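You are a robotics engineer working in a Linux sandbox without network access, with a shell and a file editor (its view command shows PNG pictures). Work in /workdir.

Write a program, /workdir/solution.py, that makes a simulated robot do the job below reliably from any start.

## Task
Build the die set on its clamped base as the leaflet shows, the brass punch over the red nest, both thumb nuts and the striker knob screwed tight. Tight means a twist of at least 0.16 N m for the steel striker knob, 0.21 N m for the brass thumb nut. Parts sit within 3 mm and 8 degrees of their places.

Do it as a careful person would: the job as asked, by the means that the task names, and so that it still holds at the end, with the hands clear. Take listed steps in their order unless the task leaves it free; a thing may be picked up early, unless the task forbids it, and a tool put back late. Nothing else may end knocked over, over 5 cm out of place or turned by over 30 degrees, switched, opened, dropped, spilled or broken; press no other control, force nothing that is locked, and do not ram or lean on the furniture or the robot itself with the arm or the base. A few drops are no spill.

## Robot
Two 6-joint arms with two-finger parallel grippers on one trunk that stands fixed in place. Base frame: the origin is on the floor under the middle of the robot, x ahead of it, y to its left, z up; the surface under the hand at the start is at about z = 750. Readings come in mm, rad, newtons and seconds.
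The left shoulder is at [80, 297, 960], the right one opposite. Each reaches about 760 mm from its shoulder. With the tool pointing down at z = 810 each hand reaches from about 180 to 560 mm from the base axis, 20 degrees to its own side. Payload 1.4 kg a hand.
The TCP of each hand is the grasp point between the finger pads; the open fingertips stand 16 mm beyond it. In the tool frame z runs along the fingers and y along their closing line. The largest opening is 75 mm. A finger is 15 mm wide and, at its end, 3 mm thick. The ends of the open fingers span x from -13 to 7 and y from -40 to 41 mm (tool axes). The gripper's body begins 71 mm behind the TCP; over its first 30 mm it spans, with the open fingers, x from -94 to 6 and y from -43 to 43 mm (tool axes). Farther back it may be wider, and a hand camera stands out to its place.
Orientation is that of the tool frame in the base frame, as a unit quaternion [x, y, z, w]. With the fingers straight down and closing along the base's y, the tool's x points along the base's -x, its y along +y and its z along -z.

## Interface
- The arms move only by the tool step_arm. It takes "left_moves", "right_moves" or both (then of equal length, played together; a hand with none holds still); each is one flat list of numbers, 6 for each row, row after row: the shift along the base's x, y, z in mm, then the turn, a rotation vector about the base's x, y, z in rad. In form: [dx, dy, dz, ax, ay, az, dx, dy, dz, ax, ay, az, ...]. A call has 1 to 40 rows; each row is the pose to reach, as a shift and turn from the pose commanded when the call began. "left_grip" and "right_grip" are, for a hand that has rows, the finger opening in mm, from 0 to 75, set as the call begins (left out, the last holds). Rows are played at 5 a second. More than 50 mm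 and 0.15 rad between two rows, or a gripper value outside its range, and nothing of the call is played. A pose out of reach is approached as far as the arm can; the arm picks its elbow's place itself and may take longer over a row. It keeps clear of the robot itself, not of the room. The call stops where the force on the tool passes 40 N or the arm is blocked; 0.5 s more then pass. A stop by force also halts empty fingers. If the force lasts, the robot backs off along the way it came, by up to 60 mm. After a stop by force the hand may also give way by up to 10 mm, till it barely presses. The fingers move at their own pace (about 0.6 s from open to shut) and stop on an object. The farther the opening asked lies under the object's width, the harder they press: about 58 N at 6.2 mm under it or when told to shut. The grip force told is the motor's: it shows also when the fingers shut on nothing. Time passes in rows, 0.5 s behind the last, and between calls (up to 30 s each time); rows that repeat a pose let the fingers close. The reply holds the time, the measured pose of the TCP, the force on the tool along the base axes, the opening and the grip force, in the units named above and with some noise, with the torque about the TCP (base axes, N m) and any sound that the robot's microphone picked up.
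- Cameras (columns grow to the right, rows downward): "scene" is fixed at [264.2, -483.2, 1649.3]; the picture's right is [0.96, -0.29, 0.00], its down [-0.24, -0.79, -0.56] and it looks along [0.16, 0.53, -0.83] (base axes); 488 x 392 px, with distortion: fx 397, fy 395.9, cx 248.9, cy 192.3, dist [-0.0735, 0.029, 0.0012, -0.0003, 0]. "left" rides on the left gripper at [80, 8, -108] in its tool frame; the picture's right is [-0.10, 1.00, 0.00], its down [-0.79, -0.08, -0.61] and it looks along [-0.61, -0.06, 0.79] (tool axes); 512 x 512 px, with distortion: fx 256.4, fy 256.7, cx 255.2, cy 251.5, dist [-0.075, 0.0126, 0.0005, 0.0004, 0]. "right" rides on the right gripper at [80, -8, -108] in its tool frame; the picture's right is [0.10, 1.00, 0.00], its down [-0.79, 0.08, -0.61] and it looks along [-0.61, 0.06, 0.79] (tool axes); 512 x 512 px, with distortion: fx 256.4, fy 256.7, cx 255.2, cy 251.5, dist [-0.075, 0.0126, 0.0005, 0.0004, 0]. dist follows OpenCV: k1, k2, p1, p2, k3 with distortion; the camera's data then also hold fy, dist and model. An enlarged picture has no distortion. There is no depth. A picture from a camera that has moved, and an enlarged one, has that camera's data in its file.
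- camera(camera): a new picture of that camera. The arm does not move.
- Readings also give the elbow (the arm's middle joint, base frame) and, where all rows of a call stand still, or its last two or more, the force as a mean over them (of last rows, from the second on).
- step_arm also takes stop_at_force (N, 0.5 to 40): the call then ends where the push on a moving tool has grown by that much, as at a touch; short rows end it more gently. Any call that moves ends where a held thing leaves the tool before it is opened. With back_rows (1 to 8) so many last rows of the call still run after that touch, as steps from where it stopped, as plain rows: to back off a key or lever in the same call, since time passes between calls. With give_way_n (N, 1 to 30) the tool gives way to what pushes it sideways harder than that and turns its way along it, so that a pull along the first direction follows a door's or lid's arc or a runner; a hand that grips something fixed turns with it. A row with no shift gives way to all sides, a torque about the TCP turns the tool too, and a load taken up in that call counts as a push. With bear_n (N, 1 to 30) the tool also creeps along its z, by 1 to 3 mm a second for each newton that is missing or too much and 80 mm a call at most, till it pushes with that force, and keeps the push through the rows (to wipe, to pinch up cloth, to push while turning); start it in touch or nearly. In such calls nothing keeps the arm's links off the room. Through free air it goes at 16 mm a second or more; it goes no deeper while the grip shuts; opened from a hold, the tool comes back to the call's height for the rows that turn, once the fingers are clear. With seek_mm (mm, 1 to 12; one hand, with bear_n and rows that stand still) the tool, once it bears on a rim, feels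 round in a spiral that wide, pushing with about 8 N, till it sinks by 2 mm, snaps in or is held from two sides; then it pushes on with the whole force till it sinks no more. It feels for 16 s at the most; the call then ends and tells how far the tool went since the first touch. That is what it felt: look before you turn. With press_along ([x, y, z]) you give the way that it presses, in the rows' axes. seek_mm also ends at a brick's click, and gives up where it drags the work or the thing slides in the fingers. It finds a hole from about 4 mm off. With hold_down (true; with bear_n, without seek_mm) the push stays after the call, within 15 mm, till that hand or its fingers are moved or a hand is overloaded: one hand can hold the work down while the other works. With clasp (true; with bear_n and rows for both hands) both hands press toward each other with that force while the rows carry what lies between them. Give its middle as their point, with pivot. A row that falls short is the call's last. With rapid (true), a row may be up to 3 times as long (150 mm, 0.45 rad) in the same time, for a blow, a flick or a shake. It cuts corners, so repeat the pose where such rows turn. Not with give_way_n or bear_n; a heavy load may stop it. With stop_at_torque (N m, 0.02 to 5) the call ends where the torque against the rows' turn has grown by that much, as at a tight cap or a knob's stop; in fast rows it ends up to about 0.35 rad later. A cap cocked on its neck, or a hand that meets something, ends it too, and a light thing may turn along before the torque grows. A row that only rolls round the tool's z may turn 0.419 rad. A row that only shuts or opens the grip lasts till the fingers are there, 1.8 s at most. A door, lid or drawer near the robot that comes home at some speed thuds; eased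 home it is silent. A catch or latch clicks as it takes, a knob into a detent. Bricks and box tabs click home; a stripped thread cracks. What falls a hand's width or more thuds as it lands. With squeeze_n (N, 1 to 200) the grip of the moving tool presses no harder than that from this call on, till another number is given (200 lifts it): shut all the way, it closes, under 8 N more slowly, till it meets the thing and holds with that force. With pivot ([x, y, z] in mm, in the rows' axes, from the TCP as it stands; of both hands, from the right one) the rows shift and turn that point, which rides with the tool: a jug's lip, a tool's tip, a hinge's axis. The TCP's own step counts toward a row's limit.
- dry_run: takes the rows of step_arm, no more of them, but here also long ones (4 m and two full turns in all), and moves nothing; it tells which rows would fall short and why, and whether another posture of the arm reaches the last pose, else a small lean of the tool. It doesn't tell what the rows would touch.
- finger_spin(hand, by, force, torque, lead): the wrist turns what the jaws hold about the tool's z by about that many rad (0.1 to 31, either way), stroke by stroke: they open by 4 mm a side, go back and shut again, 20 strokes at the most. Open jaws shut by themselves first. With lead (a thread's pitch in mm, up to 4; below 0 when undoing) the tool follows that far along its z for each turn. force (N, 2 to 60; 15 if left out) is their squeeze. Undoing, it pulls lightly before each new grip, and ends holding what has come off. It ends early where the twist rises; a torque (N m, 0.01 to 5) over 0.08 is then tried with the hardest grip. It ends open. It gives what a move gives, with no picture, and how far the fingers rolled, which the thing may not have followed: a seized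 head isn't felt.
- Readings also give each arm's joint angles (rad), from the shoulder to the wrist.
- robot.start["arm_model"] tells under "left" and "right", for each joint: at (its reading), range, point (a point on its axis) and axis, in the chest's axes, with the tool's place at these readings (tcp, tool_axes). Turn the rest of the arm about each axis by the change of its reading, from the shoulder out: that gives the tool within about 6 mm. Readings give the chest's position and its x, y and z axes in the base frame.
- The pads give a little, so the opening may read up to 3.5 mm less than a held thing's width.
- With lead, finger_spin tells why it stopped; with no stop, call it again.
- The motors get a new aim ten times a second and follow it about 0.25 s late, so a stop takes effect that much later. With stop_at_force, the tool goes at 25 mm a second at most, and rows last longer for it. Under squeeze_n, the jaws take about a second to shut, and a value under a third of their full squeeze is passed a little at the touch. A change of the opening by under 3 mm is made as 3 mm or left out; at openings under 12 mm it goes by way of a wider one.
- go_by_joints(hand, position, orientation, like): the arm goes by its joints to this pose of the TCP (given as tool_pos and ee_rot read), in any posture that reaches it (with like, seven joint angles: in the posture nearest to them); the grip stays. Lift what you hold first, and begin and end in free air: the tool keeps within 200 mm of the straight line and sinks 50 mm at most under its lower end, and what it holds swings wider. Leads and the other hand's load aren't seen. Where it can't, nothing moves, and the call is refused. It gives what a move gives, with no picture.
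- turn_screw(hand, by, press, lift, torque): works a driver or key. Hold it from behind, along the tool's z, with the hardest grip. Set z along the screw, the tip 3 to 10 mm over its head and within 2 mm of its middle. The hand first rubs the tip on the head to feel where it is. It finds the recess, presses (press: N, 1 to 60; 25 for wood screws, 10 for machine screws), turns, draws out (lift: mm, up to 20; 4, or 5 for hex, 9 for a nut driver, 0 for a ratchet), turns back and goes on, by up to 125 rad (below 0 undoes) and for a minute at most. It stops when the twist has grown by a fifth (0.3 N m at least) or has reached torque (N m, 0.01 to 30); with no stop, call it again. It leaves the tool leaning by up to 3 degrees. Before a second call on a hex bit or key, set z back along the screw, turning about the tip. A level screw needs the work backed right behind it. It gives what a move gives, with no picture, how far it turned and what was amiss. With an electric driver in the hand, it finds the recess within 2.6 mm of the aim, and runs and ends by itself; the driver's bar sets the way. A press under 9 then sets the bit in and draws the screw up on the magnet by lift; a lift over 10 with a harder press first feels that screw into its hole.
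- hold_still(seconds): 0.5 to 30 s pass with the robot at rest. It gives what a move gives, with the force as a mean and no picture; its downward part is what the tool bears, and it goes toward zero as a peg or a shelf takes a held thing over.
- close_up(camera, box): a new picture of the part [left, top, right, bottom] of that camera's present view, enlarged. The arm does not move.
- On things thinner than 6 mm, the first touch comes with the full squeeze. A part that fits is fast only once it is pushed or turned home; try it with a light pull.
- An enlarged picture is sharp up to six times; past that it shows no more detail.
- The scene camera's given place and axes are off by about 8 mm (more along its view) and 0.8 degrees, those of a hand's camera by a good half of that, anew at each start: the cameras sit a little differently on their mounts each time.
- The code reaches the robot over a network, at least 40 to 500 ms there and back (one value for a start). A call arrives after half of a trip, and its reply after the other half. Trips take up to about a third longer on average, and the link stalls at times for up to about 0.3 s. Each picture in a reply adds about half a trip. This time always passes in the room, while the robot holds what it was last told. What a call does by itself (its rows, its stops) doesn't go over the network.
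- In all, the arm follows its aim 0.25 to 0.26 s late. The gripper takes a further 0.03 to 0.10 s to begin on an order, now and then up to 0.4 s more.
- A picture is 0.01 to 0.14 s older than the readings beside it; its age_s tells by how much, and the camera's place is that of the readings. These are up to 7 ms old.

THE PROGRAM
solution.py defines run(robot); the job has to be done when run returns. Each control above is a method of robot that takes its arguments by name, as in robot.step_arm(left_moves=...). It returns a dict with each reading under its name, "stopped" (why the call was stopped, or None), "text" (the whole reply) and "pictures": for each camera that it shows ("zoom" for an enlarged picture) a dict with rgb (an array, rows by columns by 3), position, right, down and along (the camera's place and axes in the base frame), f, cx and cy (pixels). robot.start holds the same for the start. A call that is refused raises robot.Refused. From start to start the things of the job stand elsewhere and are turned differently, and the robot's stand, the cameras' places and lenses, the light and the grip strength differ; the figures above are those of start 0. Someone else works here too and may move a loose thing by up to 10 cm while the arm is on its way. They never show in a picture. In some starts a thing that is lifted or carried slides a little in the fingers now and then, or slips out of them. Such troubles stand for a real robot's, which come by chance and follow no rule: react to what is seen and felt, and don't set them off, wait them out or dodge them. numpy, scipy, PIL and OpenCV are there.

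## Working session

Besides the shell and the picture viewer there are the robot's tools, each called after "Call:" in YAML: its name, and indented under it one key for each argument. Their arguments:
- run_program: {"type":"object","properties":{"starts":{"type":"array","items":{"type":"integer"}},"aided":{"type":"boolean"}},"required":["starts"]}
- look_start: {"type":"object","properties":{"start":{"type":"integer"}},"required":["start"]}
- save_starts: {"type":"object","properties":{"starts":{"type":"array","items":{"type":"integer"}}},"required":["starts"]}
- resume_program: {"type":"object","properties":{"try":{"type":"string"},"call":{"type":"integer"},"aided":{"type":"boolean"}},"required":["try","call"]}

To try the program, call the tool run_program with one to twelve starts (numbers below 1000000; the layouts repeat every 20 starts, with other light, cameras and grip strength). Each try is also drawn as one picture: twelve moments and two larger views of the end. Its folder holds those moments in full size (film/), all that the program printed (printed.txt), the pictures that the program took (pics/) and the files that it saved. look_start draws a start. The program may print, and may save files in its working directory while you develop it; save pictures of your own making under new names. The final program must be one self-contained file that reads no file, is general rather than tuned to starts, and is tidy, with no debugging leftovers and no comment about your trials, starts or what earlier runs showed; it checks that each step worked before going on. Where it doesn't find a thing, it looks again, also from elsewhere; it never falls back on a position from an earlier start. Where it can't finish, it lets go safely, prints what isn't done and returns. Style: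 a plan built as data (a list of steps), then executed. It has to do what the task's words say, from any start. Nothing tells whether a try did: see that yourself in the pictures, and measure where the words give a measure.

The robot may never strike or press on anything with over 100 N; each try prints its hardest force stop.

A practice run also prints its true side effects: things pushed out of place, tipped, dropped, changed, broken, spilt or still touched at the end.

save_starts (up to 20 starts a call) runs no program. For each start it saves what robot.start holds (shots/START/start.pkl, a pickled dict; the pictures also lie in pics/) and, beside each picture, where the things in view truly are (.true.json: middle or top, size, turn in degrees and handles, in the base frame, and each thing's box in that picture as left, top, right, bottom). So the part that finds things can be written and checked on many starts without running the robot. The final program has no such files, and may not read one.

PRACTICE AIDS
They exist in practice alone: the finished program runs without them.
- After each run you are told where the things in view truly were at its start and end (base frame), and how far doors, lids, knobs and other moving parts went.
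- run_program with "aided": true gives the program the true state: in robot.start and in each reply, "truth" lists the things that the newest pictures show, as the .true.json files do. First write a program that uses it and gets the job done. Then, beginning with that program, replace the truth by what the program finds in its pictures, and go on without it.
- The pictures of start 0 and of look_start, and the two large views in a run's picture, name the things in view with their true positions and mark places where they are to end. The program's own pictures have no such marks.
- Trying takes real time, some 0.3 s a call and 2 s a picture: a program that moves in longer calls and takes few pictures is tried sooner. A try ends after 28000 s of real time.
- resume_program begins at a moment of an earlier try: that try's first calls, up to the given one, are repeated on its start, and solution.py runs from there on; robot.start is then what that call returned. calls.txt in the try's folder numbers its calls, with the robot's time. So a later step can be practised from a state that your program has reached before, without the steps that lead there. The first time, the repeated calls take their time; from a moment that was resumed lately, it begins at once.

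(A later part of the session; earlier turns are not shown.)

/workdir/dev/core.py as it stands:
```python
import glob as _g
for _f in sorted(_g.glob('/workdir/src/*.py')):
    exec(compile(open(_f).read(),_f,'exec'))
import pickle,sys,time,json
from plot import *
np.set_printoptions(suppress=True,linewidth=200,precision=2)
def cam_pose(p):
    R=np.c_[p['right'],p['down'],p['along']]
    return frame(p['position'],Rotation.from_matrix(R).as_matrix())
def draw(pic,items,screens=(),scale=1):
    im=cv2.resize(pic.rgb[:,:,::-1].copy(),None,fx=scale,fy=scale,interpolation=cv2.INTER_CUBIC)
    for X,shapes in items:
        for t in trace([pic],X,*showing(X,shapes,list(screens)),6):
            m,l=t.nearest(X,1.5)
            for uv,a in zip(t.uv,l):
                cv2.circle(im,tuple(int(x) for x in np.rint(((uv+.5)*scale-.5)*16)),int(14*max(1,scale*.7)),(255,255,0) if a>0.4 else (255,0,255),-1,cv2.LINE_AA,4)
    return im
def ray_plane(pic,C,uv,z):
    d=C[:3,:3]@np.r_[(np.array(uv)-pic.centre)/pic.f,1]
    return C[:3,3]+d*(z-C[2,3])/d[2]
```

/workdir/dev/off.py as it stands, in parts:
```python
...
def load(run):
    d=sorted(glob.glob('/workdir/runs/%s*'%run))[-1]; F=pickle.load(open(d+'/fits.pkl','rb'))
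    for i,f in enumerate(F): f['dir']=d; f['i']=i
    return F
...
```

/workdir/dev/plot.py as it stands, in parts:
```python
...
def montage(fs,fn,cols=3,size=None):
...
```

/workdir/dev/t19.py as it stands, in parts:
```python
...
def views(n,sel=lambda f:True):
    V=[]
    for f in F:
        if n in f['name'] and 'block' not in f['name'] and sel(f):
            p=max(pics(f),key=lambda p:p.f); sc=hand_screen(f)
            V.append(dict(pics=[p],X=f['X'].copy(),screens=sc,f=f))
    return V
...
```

Call:
run_program:
  starts: [21,23,26,28,29,30,31,32,35,37]
  aided: true

```text
start 21: the program ran to its end; ended at 30 s after 21 calls; force stops 0; side effects: none; picture: runs/017_start21/film.png
truly, at the start (base frame, mm): silver punch plate middle [442.0, -250.0, 772.0], turned -105.0 degrees; green backing plate middle [524.0, -272.0, 771.0], turned -105.0 degrees; red nest middle [349.0, 220.0, 771.0], turned -103.0 degrees; yellow die spring middle [495.0, 304.0, 789.0], turned -103.0 degrees; bronze bush middle [468.0, 191.0, 774.0], turned -103.0 degrees; brass punch middle [585.0, -16.0, 775.0], turned -83.0 degrees; blue nest middle [374.0, 329.0, 771.0], turned -103.0 degrees; yellow die spring middle [482.0, 247.0, 789.0], turned -103.0 degrees; bronze bush middle [409.0, 204.0, 774.0], turned -103.0 degrees; black punch middle [572.0, 93.0, 775.0], turned -83.0 degrees; steel striker knob middle [579.0, 38.0, 789.0], turned -83.0 degrees; brass thumb nut middle [435.0, 317.0, 766.0], turned -103.0 degrees; brass thumb nut middle [422.0, 261.0, 766.0], turned -103.0 degrees; plate rest middle [486.0, -262.0, 758.0], turned -105.0 degrees; wooden peg board middle [420.0, 261.0, 763.0], turned -103.0 degrees; steel weight middle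 [460.0, 434.0, 759.0], turned -90.0 degrees
truly, at the end (base frame, mm): silver punch plate middle [442.0, -250.0, 772.0], turned -105.0 degrees; green backing plate middle [524.0, -272.0, 771.0], turned -105.0 degrees; red nest middle [349.0, 220.0, 771.0], turned -103.0 degrees; yellow die spring middle [495.0, 304.0, 789.0], turned -103.0 degrees; bronze bush middle [468.0, 191.0, 774.0], turned -103.0 degrees; brass punch middle [585.0, -16.0, 775.0], turned -83.0 degrees; blue nest middle [374.0, 329.0, 771.0], turned -103.0 degrees; yellow die spring middle [482.0, 247.0, 789.0], turned -103.0 degrees; bronze bush middle [409.0, 204.0, 774.0], turned -103.0 degrees; black punch middle [572.0, 93.0, 775.0], turned -83.0 degrees; steel striker knob middle [579.0, 38.0, 789.0], turned -83.0 degrees; brass thumb nut middle [435.0, 317.0, 766.0], turned -103.0 degrees; brass thumb nut middle [422.0, 261.0, 766.0], turned -103.0 degrees; wooden peg board middle [420.0, 261.0, 763.0], turned -103.0 degrees; steel weight middle [460.0, 434.0, 759.0], turned -90.0 degrees; plate rest middle [486.0, -262.0, 758.0], turned -105.0 degrees

start 23: the program ran to its end; ended at 34 s after 21 calls; force stops 0; side effects: none; picture: runs/017_start23/film.png
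truly, at the start (base frame, mm): silver punch plate middle [356.0, -241.0, 772.0], turned -58.0 degrees; green backing plate middle [428.0, -195.0, 771.0], turned -58.0 degrees; red nest middle [438.0, 165.0, 771.0], turned -62.0 degrees; yellow die spring middle [495.0, 323.0, 789.0], turned -62.0 degrees; bronze bush middle [547.0, 220.0, 774.0], turned -62.0 degrees; brass punch middle [665.0, -65.0, 775.0], turned -66.0 degrees; blue nest middle [386.0, 264.0, 771.0], turned -62.0 degrees; yellow die spring middle [522.0, 272.0, 789.0], turned -62.0 degrees; bronze bush middle [494.0, 192.0, 774.0], turned -62.0 degrees; black punch middle [621.0, 36.0, 775.0], turned -66.0 degrees; steel striker knob middle [643.0, -15.0, 789.0], turned -66.0 degrees; brass thumb nut middle [440.0, 294.0, 766.0], turned -62.0 degrees; brass thumb nut middle [467.0, 243.0, 766.0], turned -62.0 degrees; plate rest middle [394.0, -217.0, 758.0], turned -58.0 degrees; wooden peg board middle [465.0, 242.0, 763.0], turned -62.0 degrees; steel weight middle [460.0, 434.0, 759.0], turned -90.0 degrees
truly, at the end (base frame, mm): silver punch plate middle [356.0, -241.0, 772.0], turned -58.0 degrees; green backing plate middle [428.0, -195.0, 771.0], turned -58.0 degrees; red nest middle [438.0, 165.0, 771.0], turned -62.0 degrees; yellow die spring middle [495.0, 323.0, 789.0], turned -62.0 degrees; bronze bush middle [547.0, 220.0, 774.0], turned -62.0 degrees; brass punch middle [665.0, -65.0, 775.0], turned -66.0 degrees; blue nest middle [386.0, 264.0, 771.0], turned -62.0 degrees; yellow die spring middle [522.0, 272.0, 789.0], turned -62.0 degrees; bronze bush middle [494.0, 192.0, 774.0], turned -62.0 degrees; black punch middle [621.0, 36.0, 775.0], turned -66.0 degrees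; steel striker knob middle [643.0, -15.0, 789.0], turned -66.0 degrees; brass thumb nut middle [440.0, 294.0, 766.0], turned -62.0 degrees; brass thumb nut middle [467.0, 243.0, 766.0], turned -62.0 degrees; plate rest middle [394.0, -217.0, 758.0], turned -58.0 degrees; steel weight middle [460.0, 434.0, 759.0], turned -90.0 degrees; wooden peg board middle [465.0, 242.0, 763.0], turned -62.0 degrees

start 26: the program ran to its end; ended at 32 s after 21 calls; force stops 0; side effects: none; picture: runs/017_start26/film.png
truly, at the start (base frame, mm): silver punch plate middle [403.0, -181.0, 772.0], turned -116.0 degrees; green backing plate middle [480.0, -218.0, 771.0], turned -116.0 degrees; red nest middle [379.0, 182.0, 771.0], turned -83.0 degrees; yellow die spring middle [487.0, 311.0, 789.0], turned -83.0 degrees; bronze bush middle [500.0, 196.0, 774.0], turned -83.0 degrees; brass punch middle [598.0, -134.0, 775.0], turned -101.0 degrees; blue nest middle [365.0, 293.0, 771.0], turned -83.0 degrees; yellow die spring middle [495.0, 254.0, 789.0], turned -83.0 degrees; bronze bush middle [441.0, 188.0, 774.0], turned -83.0 degrees; black punch middle [618.0, -26.0, 775.0], turned -101.0 degrees; steel striker knob middle [608.0, -80.0, 789.0], turned -101.0 degrees; brass thumb nut middle [426.0, 303.0, 766.0], turned -83.0 degrees; brass thumb nut middle [433.0, 246.0, 766.0], turned -83.0 degrees; plate rest middle [444.0, -200.0, 758.0], turned -116.0 degrees; wooden peg board middle [431.0, 245.0, 763.0], turned -83.0 degrees; punch block middle [608.0, -80.0, 767.0], turned -101.0 degrees
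truly, at the end (base frame, mm): silver punch plate middle [403.0, -181.0, 772.0], turned -116.0 degrees; green backing plate middle [480.0, -218.0, 771.0], turned -116.0 degrees; red nest middle [379.0, 182.0, 771.0], turned -83.0 degrees; yellow die spring middle [487.0, 311.0, 789.0], turned -83.0 degrees; bronze bush middle [500.0, 196.0, 774.0], turned -83.0 degrees; brass punch middle [598.0, -134.0, 775.0], turned -101.0 degrees; blue nest middle [365.0, 293.0, 771.0], turned -83.0 degrees; yellow die spring middle [495.0, 254.0, 789.0], turned -83.0 degrees; bronze bush middle [441.0, 188.0, 774.0], turned -83.0 degrees; black punch middle [618.0, -26.0, 775.0], turned -101.0 degrees; steel striker knob middle [608.0, -80.0, 789.0], turned -101.0 degrees; brass thumb nut middle [426.0, 303.0, 766.0], turned -83.0 degrees; brass thumb nut middle [433.0, 246.0, 766.0], turned -83.0 degrees; wooden peg board middle [431.0, 245.0, 763.0], turned -83.0 degrees; steel weight middle [460.0, 434.0, 759.0], turned -90.0 degrees; plate rest middle [444.0, -200.0, 758.0], turned -116.0 degrees

start 28: the program ran to its end; ended at 32 s after 21 calls; force stops 0; side effects: none; picture: runs/017_start28/film.png
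truly, at the start (base frame, mm): silver punch plate middle [489.0, -196.0, 772.0], turned -88.0 degrees; green backing plate middle [574.0, -193.0, 771.0], turned -88.0 degrees; red nest middle [369.0, 204.0, 771.0], turned -107.0 degrees; yellow die spring middle [521.0, 277.0, 789.0], turned -107.0 degrees; bronze bush middle [485.0, 166.0, 774.0], turned -107.0 degrees; brass punch middle [665.0, -51.0, 775.0], turned -61.0 degrees; blue nest middle [402.0, 311.0, 771.0], turned -107.0 degrees; yellow die spring middle [504.0, 221.0, 789.0], turned -107.0 degrees; bronze bush middle [428.0, 184.0, 774.0], turned -107.0 degrees; black punch middle [612.0, 45.0, 775.0], turned -61.0 degrees; steel striker knob middle [639.0, -3.0, 789.0], turned -61.0 degrees; brass thumb nut middle [462.0, 295.0, 766.0], turned -107.0 degrees; brass thumb nut middle [445.0, 239.0, 766.0], turned -107.0 degrees; plate rest middle [534.0, -194.0, 758.0], turned -88.0 degrees; wooden peg board middle [443.0, 240.0, 763.0], turned -107.0 degrees; punch block middle [639.0, -3.0, 767.0], turned -61.0 degrees
truly, at the end (base frame, mm): silver punch plate middle [489.0, -196.0, 772.0], turned -88.0 degrees; green backing plate middle [574.0, -193.0, 771.0], turned -88.0 degrees; red nest middle [369.0, 204.0, 771.0], turned -107.0 degrees; yellow die spring middle [521.0, 277.0, 789.0], turned -107.0 degrees; bronze bush middle [485.0, 166.0, 774.0], turned -107.0 degrees; brass punch middle [665.0, -51.0, 775.0], turned -61.0 degrees; blue nest middle [402.0, 311.0, 771.0], turned -107.0 degrees; yellow die spring middle [504.0, 221.0, 789.0], turned -107.0 degrees; bronze bush middle [428.0, 184.0, 774.0], turned -107.0 degrees; black punch middle [612.0, 45.0, 775.0], turned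 -61.0 degrees; steel striker knob middle [639.0, -3.0, 789.0], turned -61.0 degrees; brass thumb nut middle [462.0, 295.0, 766.0], turned -107.0 degrees; brass thumb nut middle [445.0, 239.0, 766.0], turned -107.0 degrees; wooden peg board middle [443.0, 240.0, 763.0], turned -107.0 degrees; steel weight middle [460.0, 434.0, 759.0], turned -90.0 degrees; steel weight middle [460.0, 490.0, 759.0], turned -90.0 degrees

start 29: the program ran to its end; ended at 29 s after 21 calls; force stops 0; side effects: none; picture: runs/017_start29/film.png
truly, at the start (base frame, mm): silver punch plate middle [340.0, -248.0, 772.0], turned -107.0 degrees; green backing plate middle [421.0, -273.0, 771.0], turned -107.0 degrees; red nest middle [418.0, 206.0, 771.0], turned -118.0 degrees; yellow die spring middle [581.0, 248.0, 789.0], turned -118.0 degrees; bronze bush middle [525.0, 147.0, 774.0], turned -118.0 degrees; brass punch middle [573.0, -154.0, 775.0], turned -93.0 degrees; blue nest middle [471.0, 305.0, 771.0], turned -118.0 degrees; yellow die spring middle [554.0, 197.0, 789.0], turned -118.0 degrees; bronze bush middle [472.0, 175.0, 774.0], turned -118.0 degrees; black punch middle [579.0, -45.0, 775.0], turned -93.0 degrees; steel striker knob middle [576.0, -99.0, 789.0], turned -93.0 degrees; brass thumb nut middle [527.0, 278.0, 766.0], turned -118.0 degrees; brass thumb nut middle [499.0, 227.0, 766.0], turned -118.0 degrees; plate rest middle [383.0, -261.0, 758.0], turned -107.0 degrees; punch block middle [576.0, -99.0, 767.0], turned -93.0 degrees; wooden peg board middle [497.0, 227.0, 763.0], turned -118.0 degrees
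truly, at the end (base frame, mm): silver punch plate middle [340.0, -248.0, 772.0], turned -107.0 degrees; green backing plate middle [421.0, -273.0, 771.0], turned -107.0 degrees; red nest middle [418.0, 206.0, 771.0], turned -118.0 degrees; yellow die spring middle [581.0, 248.0, 789.0], turned -118.0 degrees; bronze bush middle [525.0, 147.0, 774.0], turned -118.0 degrees; brass punch middle [573.0, -154.0, 775.0], turned -93.0 degrees; blue nest middle [471.0, 305.0, 771.0], turned -118.0 degrees; yellow die spring middle [554.0, 197.0, 789.0], turned -118.0 degrees; bronze bush middle [472.0, 175.0, 774.0], turned -118.0 degrees; black punch middle [579.0, -45.0, 775.0], turned -93.0 degrees; steel striker knob middle [576.0, -99.0, 789.0], turned -93.0 degrees; brass thumb nut middle [527.0, 278.0, 766.0], turned -118.0 degrees; brass thumb nut middle [499.0, 227.0, 766.0], turned -118.0 degrees; plate rest middle [383.0, -261.0, 758.0], turned -107.0 degrees; steel weight middle [460.0, 434.0, 759.0], turned -90.0 degrees; steel weight middle [460.0, 490.0, 759.0], turned -90.0 degrees

start 30: the program ran to its end; ended at 30 s after 21 calls; force stops 0; side effects: none; picture: runs/017_start30/film.png
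truly, at the start (base frame, mm): silver punch plate middle [479.0, -294.0, 772.0], turned -56.0 degrees; green backing plate middle [549.0, -246.0, 771.0], turned -56.0 degrees; red nest middle [398.0, 216.0, 771.0], turned -102.0 degrees; yellow die spring middle [542.0, 303.0, 789.0], turned -102.0 degrees; bronze bush middle [517.0, 190.0, 774.0], turned -102.0 degrees; brass punch middle [665.0, -68.0, 775.0], turned -59.0 degrees; blue nest middle [420.0, 326.0, 771.0], turned -102.0 degrees; yellow die spring middle [530.0, 246.0, 789.0], turned -102.0 degrees; bronze bush middle [458.0, 202.0, 774.0], turned -102.0 degrees; black punch middle [609.0, 26.0, 775.0], turned -59.0 degrees; steel striker knob middle [637.0, -21.0, 789.0], turned -59.0 degrees; brass thumb nut middle [481.0, 315.0, 766.0], turned -102.0 degrees; brass thumb nut middle [470.0, 258.0, 766.0], turned -102.0 degrees; plate rest middle [516.0, -269.0, 758.0], turned -56.0 degrees; steel weight middle [460.0, 490.0, 759.0], turned -90.0 degrees; steel weight middle [460.0, 546.0, 759.0], turned -90.0 degrees
truly, at the end (base frame, mm): silver punch plate middle [479.0, -294.0, 772.0], turned -56.0 degrees; green backing plate middle [549.0, -246.0, 771.0], turned -56.0 degrees; red nest middle [398.0, 216.0, 771.0], turned -102.0 degrees; yellow die spring middle [542.0, 303.0, 789.0], turned -102.0 degrees; bronze bush middle [517.0, 190.0, 774.0], turned -102.0 degrees; brass punch middle [665.0, -68.0, 775.0], turned -59.0 degrees; blue nest middle [420.0, 326.0, 771.0], turned -102.0 degrees; yellow die spring middle [530.0, 246.0, 789.0], turned -102.0 degrees; bronze bush middle [458.0, 202.0, 774.0], turned -102.0 degrees; black punch middle [609.0, 26.0, 775.0], turned -59.0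 degrees; steel striker knob middle [637.0, -21.0, 789.0], turned -59.0 degrees; brass thumb nut middle [481.0, 315.0, 766.0], turned -102.0 degrees; brass thumb nut middle [470.0, 258.0, 766.0], turned -102.0 degrees; steel weight middle [460.0, 434.0, 759.0], turned -90.0 degrees; wooden peg board middle [468.0, 259.0, 763.0], turned -102.0 degrees; steel weight middle [460.0, 490.0, 759.0], turned -90.0 degrees

start 31: the program ran to its end; ended at 36 s after 21 calls; force stops 0; side effects: none; picture: runs/017_start31/film.png
truly, at the start (base frame, mm): silver punch plate middle [406.0, -270.0, 772.0], turned -88.0 degrees; green backing plate middle [491.0, -268.0, 771.0], turned -88.0 degrees; red nest middle [407.0, 229.0, 771.0], turned -105.0 degrees; yellow die spring middle [556.0, 307.0, 789.0], turned -105.0 degrees; bronze bush middle [524.0, 196.0, 774.0], turned -105.0 degrees; brass punch middle [605.0, -70.0, 775.0], turned -125.0 degrees; blue nest middle [435.0, 337.0, 771.0], turned -105.0 degrees; yellow die spring middle [541.0, 251.0, 789.0], turned -105.0 degrees; bronze bush middle [466.0, 211.0, 774.0], turned -105.0 degrees; black punch middle [668.0, 20.0, 775.0], turned -125.0 degrees; steel striker knob middle [637.0, -25.0, 789.0], turned -125.0 degrees; brass thumb nut middle [496.0, 323.0, 766.0], turned -105.0 degrees; brass thumb nut middle [481.0, 267.0, 766.0], turned -105.0 degrees; plate rest middle [451.0, -269.0, 758.0], turned -88.0 degrees; wooden peg board middle [479.0, 268.0, 763.0], turned -105.0 degrees; steel weight middle [460.0, 434.0, 759.0], turned -90.0 degrees
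truly, at the end (base frame, mm): silver punch plate middle [406.0, -270.0, 772.0], turned -88.0 degrees; green backing plate middle [491.0, -268.0, 771.0], turned -88.0 degrees; red nest middle [407.0, 229.0, 771.0], turned -105.0 degrees; yellow die spring middle [556.0, 307.0, 789.0], turned -105.0 degrees; bronze bush middle [524.0, 196.0, 774.0], turned -105.0 degrees; brass punch middle [605.0, -70.0, 775.0], turned -125.0 degrees; blue nest middle [435.0, 337.0, 771.0], turned -105.0 degrees; yellow die spring middle [541.0, 251.0, 789.0], turned -105.0 degrees; bronze bush middle [466.0, 211.0, 774.0], turned -105.0 degrees; black punch middle [668.0, 20.0, 775.0], turned -125.0 degrees; steel striker knob middle [637.0, -25.0, 789.0], turned -125.0 degrees; brass thumb nut middle [496.0, 323.0, 766.0], turned -105.0 degrees; brass thumb nut middle [481.0, 267.0, 766.0], turned -105.0 degrees; plate rest middle [451.0, -269.0, 758.0], turned -88.0 degrees; steel weight middle [460.0, 434.0, 759.0], turned -90.0 degrees; wooden peg board middle [479.0, 268.0, 763.0], turned -105.0 degrees

start 32: the program ran to its end; ended at 31 s after 21 calls; force stops 0; side effects: none; picture: runs/017_start32/film.png
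truly, at the start (base frame, mm): silver punch plate middle [565.0, -202.0, 772.0], turned -96.0 degrees; green backing plate middle [650.0, -212.0, 771.0], turned -96.0 degrees; red nest middle [381.0, 207.0, 771.0], turned -100.0 degrees; yellow die spring middle [522.0, 298.0, 789.0], turned -100.0 degrees; bronze bush middle [501.0, 184.0, 774.0], turned -100.0 degrees; brass punch middle [593.0, -62.0, 775.0], turned -93.0 degrees; blue nest middle [400.0, 317.0, 771.0], turned -100.0 degrees; yellow die spring middle [513.0, 241.0, 789.0], turned -100.0 degrees; bronze bush middle [442.0, 194.0, 774.0], turned -100.0 degrees; black punch middle [599.0, 48.0, 775.0], turned -93.0 degrees; steel striker knob middle [596.0, -7.0, 789.0], turned -93.0 degrees; brass thumb nut middle [461.0, 309.0, 766.0], turned -100.0 degrees; brass thumb nut middle [451.0, 252.0, 766.0], turned -100.0 degrees; plate rest middle [610.0, -207.0, 758.0], turned -96.0 degrees; wooden peg board middle [449.0, 252.0, 763.0], turned -100.0 degrees; steel weight middle [460.0, 434.0, 759.0], turned -90.0 degrees
truly, at the end (base frame, mm): silver punch plate middle [565.0, -202.0, 772.0], turned -96.0 degrees; green backing plate middle [650.0, -212.0, 771.0], turned -96.0 degrees; red nest middle [381.0, 207.0, 771.0], turned -100.0 degrees; yellow die spring middle [522.0, 298.0, 789.0], turned -100.0 degrees; bronze bush middle [501.0, 184.0, 774.0], turned -100.0 degrees; brass punch middle [593.0, -62.0, 775.0], turned -93.0 degrees; blue nest middle [400.0, 317.0, 771.0], turned -100.0 degrees; yellow die spring middle [513.0, 241.0, 789.0], turned -100.0 degrees; bronze bush middle [442.0, 194.0, 774.0], turned -100.0 degrees; black punch middle [599.0, 48.0, 775.0], turned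 -93.0 degrees; steel striker knob middle [596.0, -7.0, 789.0], turned -93.0 degrees; brass thumb nut middle [461.0, 309.0, 766.0], turned -100.0 degrees; brass thumb nut middle [451.0, 252.0, 766.0], turned -100.0 degrees; steel weight middle [460.0, 434.0, 759.0], turned -90.0 degrees; wooden peg board middle [449.0, 252.0, 763.0], turned -100.0 degrees; steel weight middle [460.0, 490.0, 759.0], turned -90.0 degrees

start 35: the program ran to its end; ended at 31 s after 20 calls; force stops 0; side effects: none; picture: runs/017_start35/film.png
truly, at the start (base frame, mm): silver punch plate middle [433.0, -302.0, 772.0], turned -105.0 degrees; green backing plate middle [515.0, -325.0, 771.0], turned -105.0 degrees; red nest middle [406.0, 114.0, 771.0], turned -89.0 degrees; yellow die spring middle [529.0, 229.0, 789.0], turned -89.0 degrees; bronze bush middle [529.0, 113.0, 774.0], turned -89.0 degrees; brass punch middle [651.0, -199.0, 775.0], turned -77.0 degrees; blue nest middle [405.0, 226.0, 771.0], turned -89.0 degrees; yellow die spring middle [530.0, 171.0, 789.0], turned -89.0 degrees; bronze bush middle [469.0, 112.0, 774.0], turned -89.0 degrees; black punch middle [626.0, -92.0, 775.0], turned -77.0 degrees; steel striker knob middle [638.0, -145.0, 789.0], turned -77.0 degrees; brass thumb nut middle [467.0, 228.0, 766.0], turned -89.0 degrees; brass thumb nut middle [468.0, 170.0, 766.0], turned -89.0 degrees; steel weight middle [460.0, 446.0, 759.0], turned -90.0 degrees; steel weight middle [460.0, 390.0, 759.0], turned -90.0 degrees; steel weight middle [460.0, 334.0, 759.0], turned -90.0 degrees
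truly, at the end (base frame, mm): silver punch plate middle [433.0, -302.0, 772.0], turned -105.0 degrees; green backing plate middle [515.0, -325.0, 771.0], turned -105.0 degrees; red nest middle [406.0, 114.0, 771.0], turned -89.0 degrees; yellow die spring middle [529.0, 229.0, 789.0], turned -89.0 degrees; bronze bush middle [529.0, 113.0, 774.0], turned -89.0 degrees; brass punch middle [651.0, -199.0, 775.0], turned -77.0 degrees; blue nest middle [405.0, 226.0, 771.0], turned -89.0 degrees; yellow die spring middle [530.0, 171.0, 789.0], turned -89.0 degrees; bronze bush middle [469.0, 112.0, 774.0], turned -89.0 degrees; black punch middle [626.0, -92.0, 775.0], turned -77.0 degrees; steel striker knob middle [638.0, -145.0, 789.0], turned -77.0 degrees; brass thumb nut middle [467.0, 228.0, 766.0], turned -89.0 degrees; brass thumb nut middle [468.0, 170.0, 766.0], turned -89.0 degrees; steel weight middle [460.0, 334.0, 759.0], turned -90.0 degrees; steel weight middle [460.0, 390.0, 759.0], turned -90.0 degrees; steel weight middle [460.0, 446.0, 759.0], turned -90.0 degrees

start 37: the program ran to its end; ended at 30 s after 21 calls; force stops 0; side effects: none; picture: runs/017_start37/film.png
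truly, at the start (base frame, mm): silver punch plate middle [536.0, -221.0, 772.0], turned -92.0 degrees; green backing plate middle [621.0, -225.0, 771.0], turned -92.0 degrees; red nest middle [350.0, 211.0, 771.0], turned -106.0 degrees; yellow die spring middle [500.0, 286.0, 789.0], turned -106.0 degrees; bronze bush middle [466.0, 175.0, 774.0], turned -106.0 degrees; brass punch middle [627.0, -33.0, 775.0], turned -74.0 degrees; blue nest middle [380.0, 318.0, 771.0], turned -106.0 degrees; yellow die spring middle [484.0, 230.0, 789.0], turned -106.0 degrees; bronze bush middle [409.0, 192.0, 774.0], turned -106.0 degrees; black punch middle [597.0, 73.0, 775.0], turned -74.0 degrees; steel striker knob middle [612.0, 20.0, 789.0], turned -74.0 degrees; brass thumb nut middle [441.0, 303.0, 766.0], turned -106.0 degrees; brass thumb nut middle [425.0, 247.0, 766.0], turned -106.0 degrees; plate rest middle [581.0, -223.0, 758.0], turned -92.0 degrees; steel weight middle [460.0, 490.0, 759.0], turned -90.0 degrees; steel weight middle [460.0, 546.0, 759.0], turned -90.0 degrees
truly, at the end (base frame, mm): silver punch plate middle [536.0, -221.0, 772.0], turned -92.0 degrees; green backing plate middle [621.0, -225.0, 771.0], turned -92.0 degrees; red nest middle [350.0, 211.0, 771.0], turned -106.0 degrees; yellow die spring middle [500.0, 286.0, 789.0], turned -106.0 degrees; bronze bush middle [466.0, 175.0, 774.0], turned -106.0 degrees; brass punch middle [627.0, -33.0, 775.0], turned -74.0 degrees; blue nest middle [380.0, 318.0, 771.0], turned -106.0 degrees; yellow die spring middle [484.0, 230.0, 789.0], turned -106.0 degrees; bronze bush middle [409.0, 192.0, 774.0], turned -106.0 degrees; black punch middle [597.0, 73.0, 775.0], turned -74.0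 degrees; steel striker knob middle [612.0, 20.0, 789.0], turned -74.0 degrees; brass thumb nut middle [441.0, 303.0, 766.0], turned -106.0 degrees; brass thumb nut middle [425.0, 247.0, 766.0], turned -106.0 degrees; wooden peg board middle [423.0, 248.0, 763.0], turned -106.0 degrees; steel weight middle [460.0, 434.0, 759.0], turned -90.0 degrees; steel weight middle [460.0, 490.0, 759.0], turned -90.0 degrees
```

```bash
cd /workdir/dev && cat plot.py | head -30 && python3 - <<'EOF'
import pickle,cv2,numpy as np
from plot import *
ims=[]
for n in (21,35):
    V=pickle.load(open(f'/workdir/runs/017_start{n}/views.pkl','rb'))['views']
    ims+=[v['pic']['rgb'][::-1,::-1,::-1].copy() for v in V]
montage(ims,'/workdir/tmp/m.png',6,300)
print(V[0]['pic']['f'],V[0]['pic']['rgb'].shape)
EOF
```

```text
import numpy as np, cv2
COL=[(200,80,0),(0,120,255),(0,160,0),(0,0,200),(160,0,160),(100,100,100)]
def plot(panels,fn,cols=1,w=600,h=140):
    """panels: list of lists of y arrays or (x,y) pairs"""
    rows=(len(panels)+cols-1)//cols
    im=np.full((rows*h,cols*w,3),255,np.uint8)
    for k,P in enumerate(panels):
        ox,oy=(k%cols)*w,(k//cols)*h
        S=[(np.asarray(p[0],float),np.asarray(p[1],float),False) if isinstance(p,tuple) else (np.arange(len(p)),np.asarray(p,float),True) for p in P]
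        x0=min(s[0].min() for s in S);x1=max(s[0].max() for s in S);y0=min(s[1].min() for s in S);y1=max(s[1].max() for s in S)
        f=lambda x,y:(int(ox+45+(x-x0)/(x1-x0+1e-9)*(w-55)),int(oy+h-14-(y-y0)/(y1-y0+1e-9)*(h-22)))
        cv2.rectangle(im,f(x0,y0),f(x1,y1),(200,200,200))
        if y0<0<y1: cv2.line(im,f(x0,0),f(x1,0),(200,200,200))
        for t,p in [('%.4g'%y1,(ox,oy+14)),('%.4g'%y0,(ox,oy+h-14)),('%.4g'%x0,(ox+45,oy+h-2)),('%.4g'%x1,(ox+w-45,oy+h-2))]: cv2.putText(im,t,p,0,0.38,(0,0,0))
        for c,(x,y,line) in zip(COL,S):
            pts=[f(a,b) for a,b in zip(x,y)]
            if line: cv2.polylines(im,[np.array(pts)],False,c,1,cv2.LINE_AA)
            for p in pts: cv2.circle(im,p,2,c,-1)
    cv2.imwrite(fn,im)
def montage(fs,fn,cols=3,size=None):
    ims=[cv2.imread(f) if isinstance(f,str) else f for f in fs]
    if size: ims=[cv2.resize(i,(size,int(size*i.shape[0]/i.shape[1])),interpolation=cv2.INTER_AREA if size<i.shape[1] else cv2.INTER_CUBIC) for i in ims]
    w=max(i.shape[1] for i in ims);h=max(i.shape[0] for i in ims)
    cols=min(cols,len(ims)); rows=(len(ims)+cols-1)//cols
    W=np.zeros((rows*h,cols*w,3),np.uint8)
    for k,i in enumerate(ims): W[(k//cols)*h:(k//cols)*h+i.shape[0],(k%cols)*w:(k%cols)*w+i.shape[1]]=i
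    cv2.imwrite(fn,W)
228.3 (512, 512, 3)
```

View /workdir/tmp/m.png

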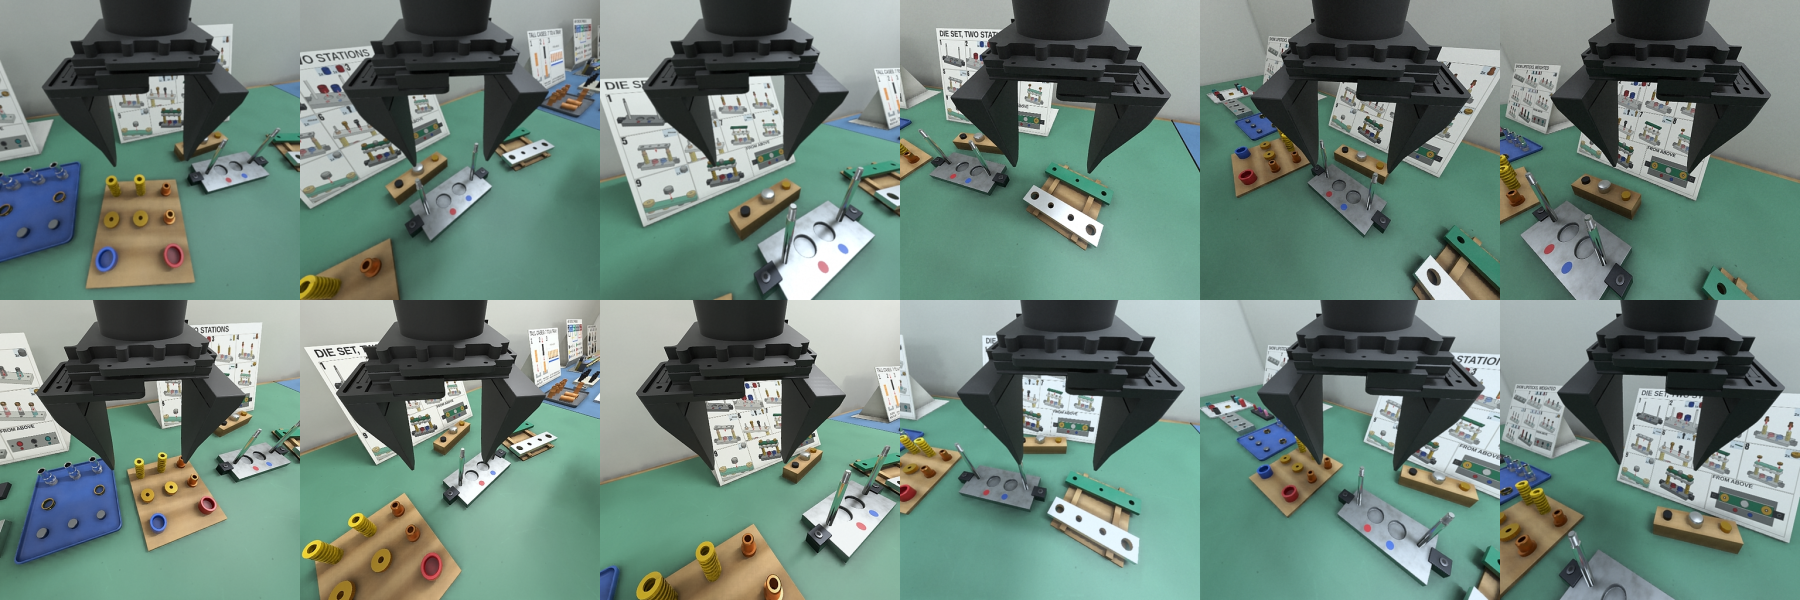

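```bash
cd /workdir/dev && cat > t25.py <<'EOF'
from core import *
import glob
ims=[]
W=500
can=[np.zeros((W,W,4)) for _ in range(2)]
for f in sorted(glob.glob('/workdir/runs/017_*/views.pkl')):
    V=pickle.load(open(f,'rb'))['views']; out=[]
    for v in V:
        rgb=cv2.GaussianBlur(v['pic']['rgb'].astype(np.float32),(0,0),1)
        hand=rgb[440:500,220:292].reshape(-1,3).mean(0)
        if v['k']==0: out+= [hand.round(),np.median(rgb[:200].reshape(-1,3),0).round()]
        g=np.abs(cv2.Laplacian(rgb,cv2.CV_32F)).sum(2)<8
        px=rgb[:230][g[:230]]
        for c,wb in zip(can,(1,hand/hand.mean())):
            L=np.log(px/wb+12); a=L[:,0]-L[:,1]; b=L[:,1]-L[:,2]
            i=np.clip((a*150+220).astype(int),0,W-1); j=np.clip((330-b*150).astype(int),0,W-1)
            np.add.at(c,(j,i),np.c_[px,np.ones(len(px))])
    print(f[18:29],*out)
for c in can:
    im=(c[...,:3]/np.maximum(c[...,3:],1)); im[c[...,3]<3]=255; im=im.astype(np.uint8)[...,::-1].copy()
    for t in np.arange(-1,2.1,.5):
        cv2.line(im,(int(220+150*t),0),(int(220+150*t),W),(0,0,0) if t==0 else (200,200,200)); cv2.line(im,(0,int(330-150*t)),(W,int(330-150*t)),(0,0,0) if t==0 else (200,200,200))
    ims.append(im)
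montage(ims,'/workdir/tmp/m.png',2)
EOF
python3 t25.py
```

```text
start21/vie [34. 36. 36.] [ 98. 133. 118.] [33. 35. 35.] [107. 153. 133.]
start23/vie [38. 39. 36.] [105. 145. 124.] [34. 38. 38.] [ 99. 156. 136.]
start26/vie [35. 36. 35.] [ 85. 120. 104.] [35. 35. 34.] [ 90. 128. 111.]
start28/vie [52. 43. 37.] [126. 150. 117.] [42. 43. 42.] [114. 169. 145.]
start29/vie [36. 37. 36.] [ 98. 141. 125.] [47. 47. 44.] [129. 163. 132.]
start30/vie [31. 32. 33.] [ 94. 134. 121.] [25. 25. 26.] [ 94. 135. 122.]
start31/vie [31. 33. 31.] [100. 140. 121.] [34. 35. 33.] [103. 140. 115.]
start32/vie [55. 53. 51.] [122. 162. 135.] [43. 44. 43.] [ 98. 140. 118.]
start35/vie [40. 41. 40.] [118. 164. 144.] [42. 45. 48.] [117. 160. 144.]
start37/vie [29. 28. 26.] [112. 129. 106.] [26. 27. 26.] [ 99. 144. 128.]
```

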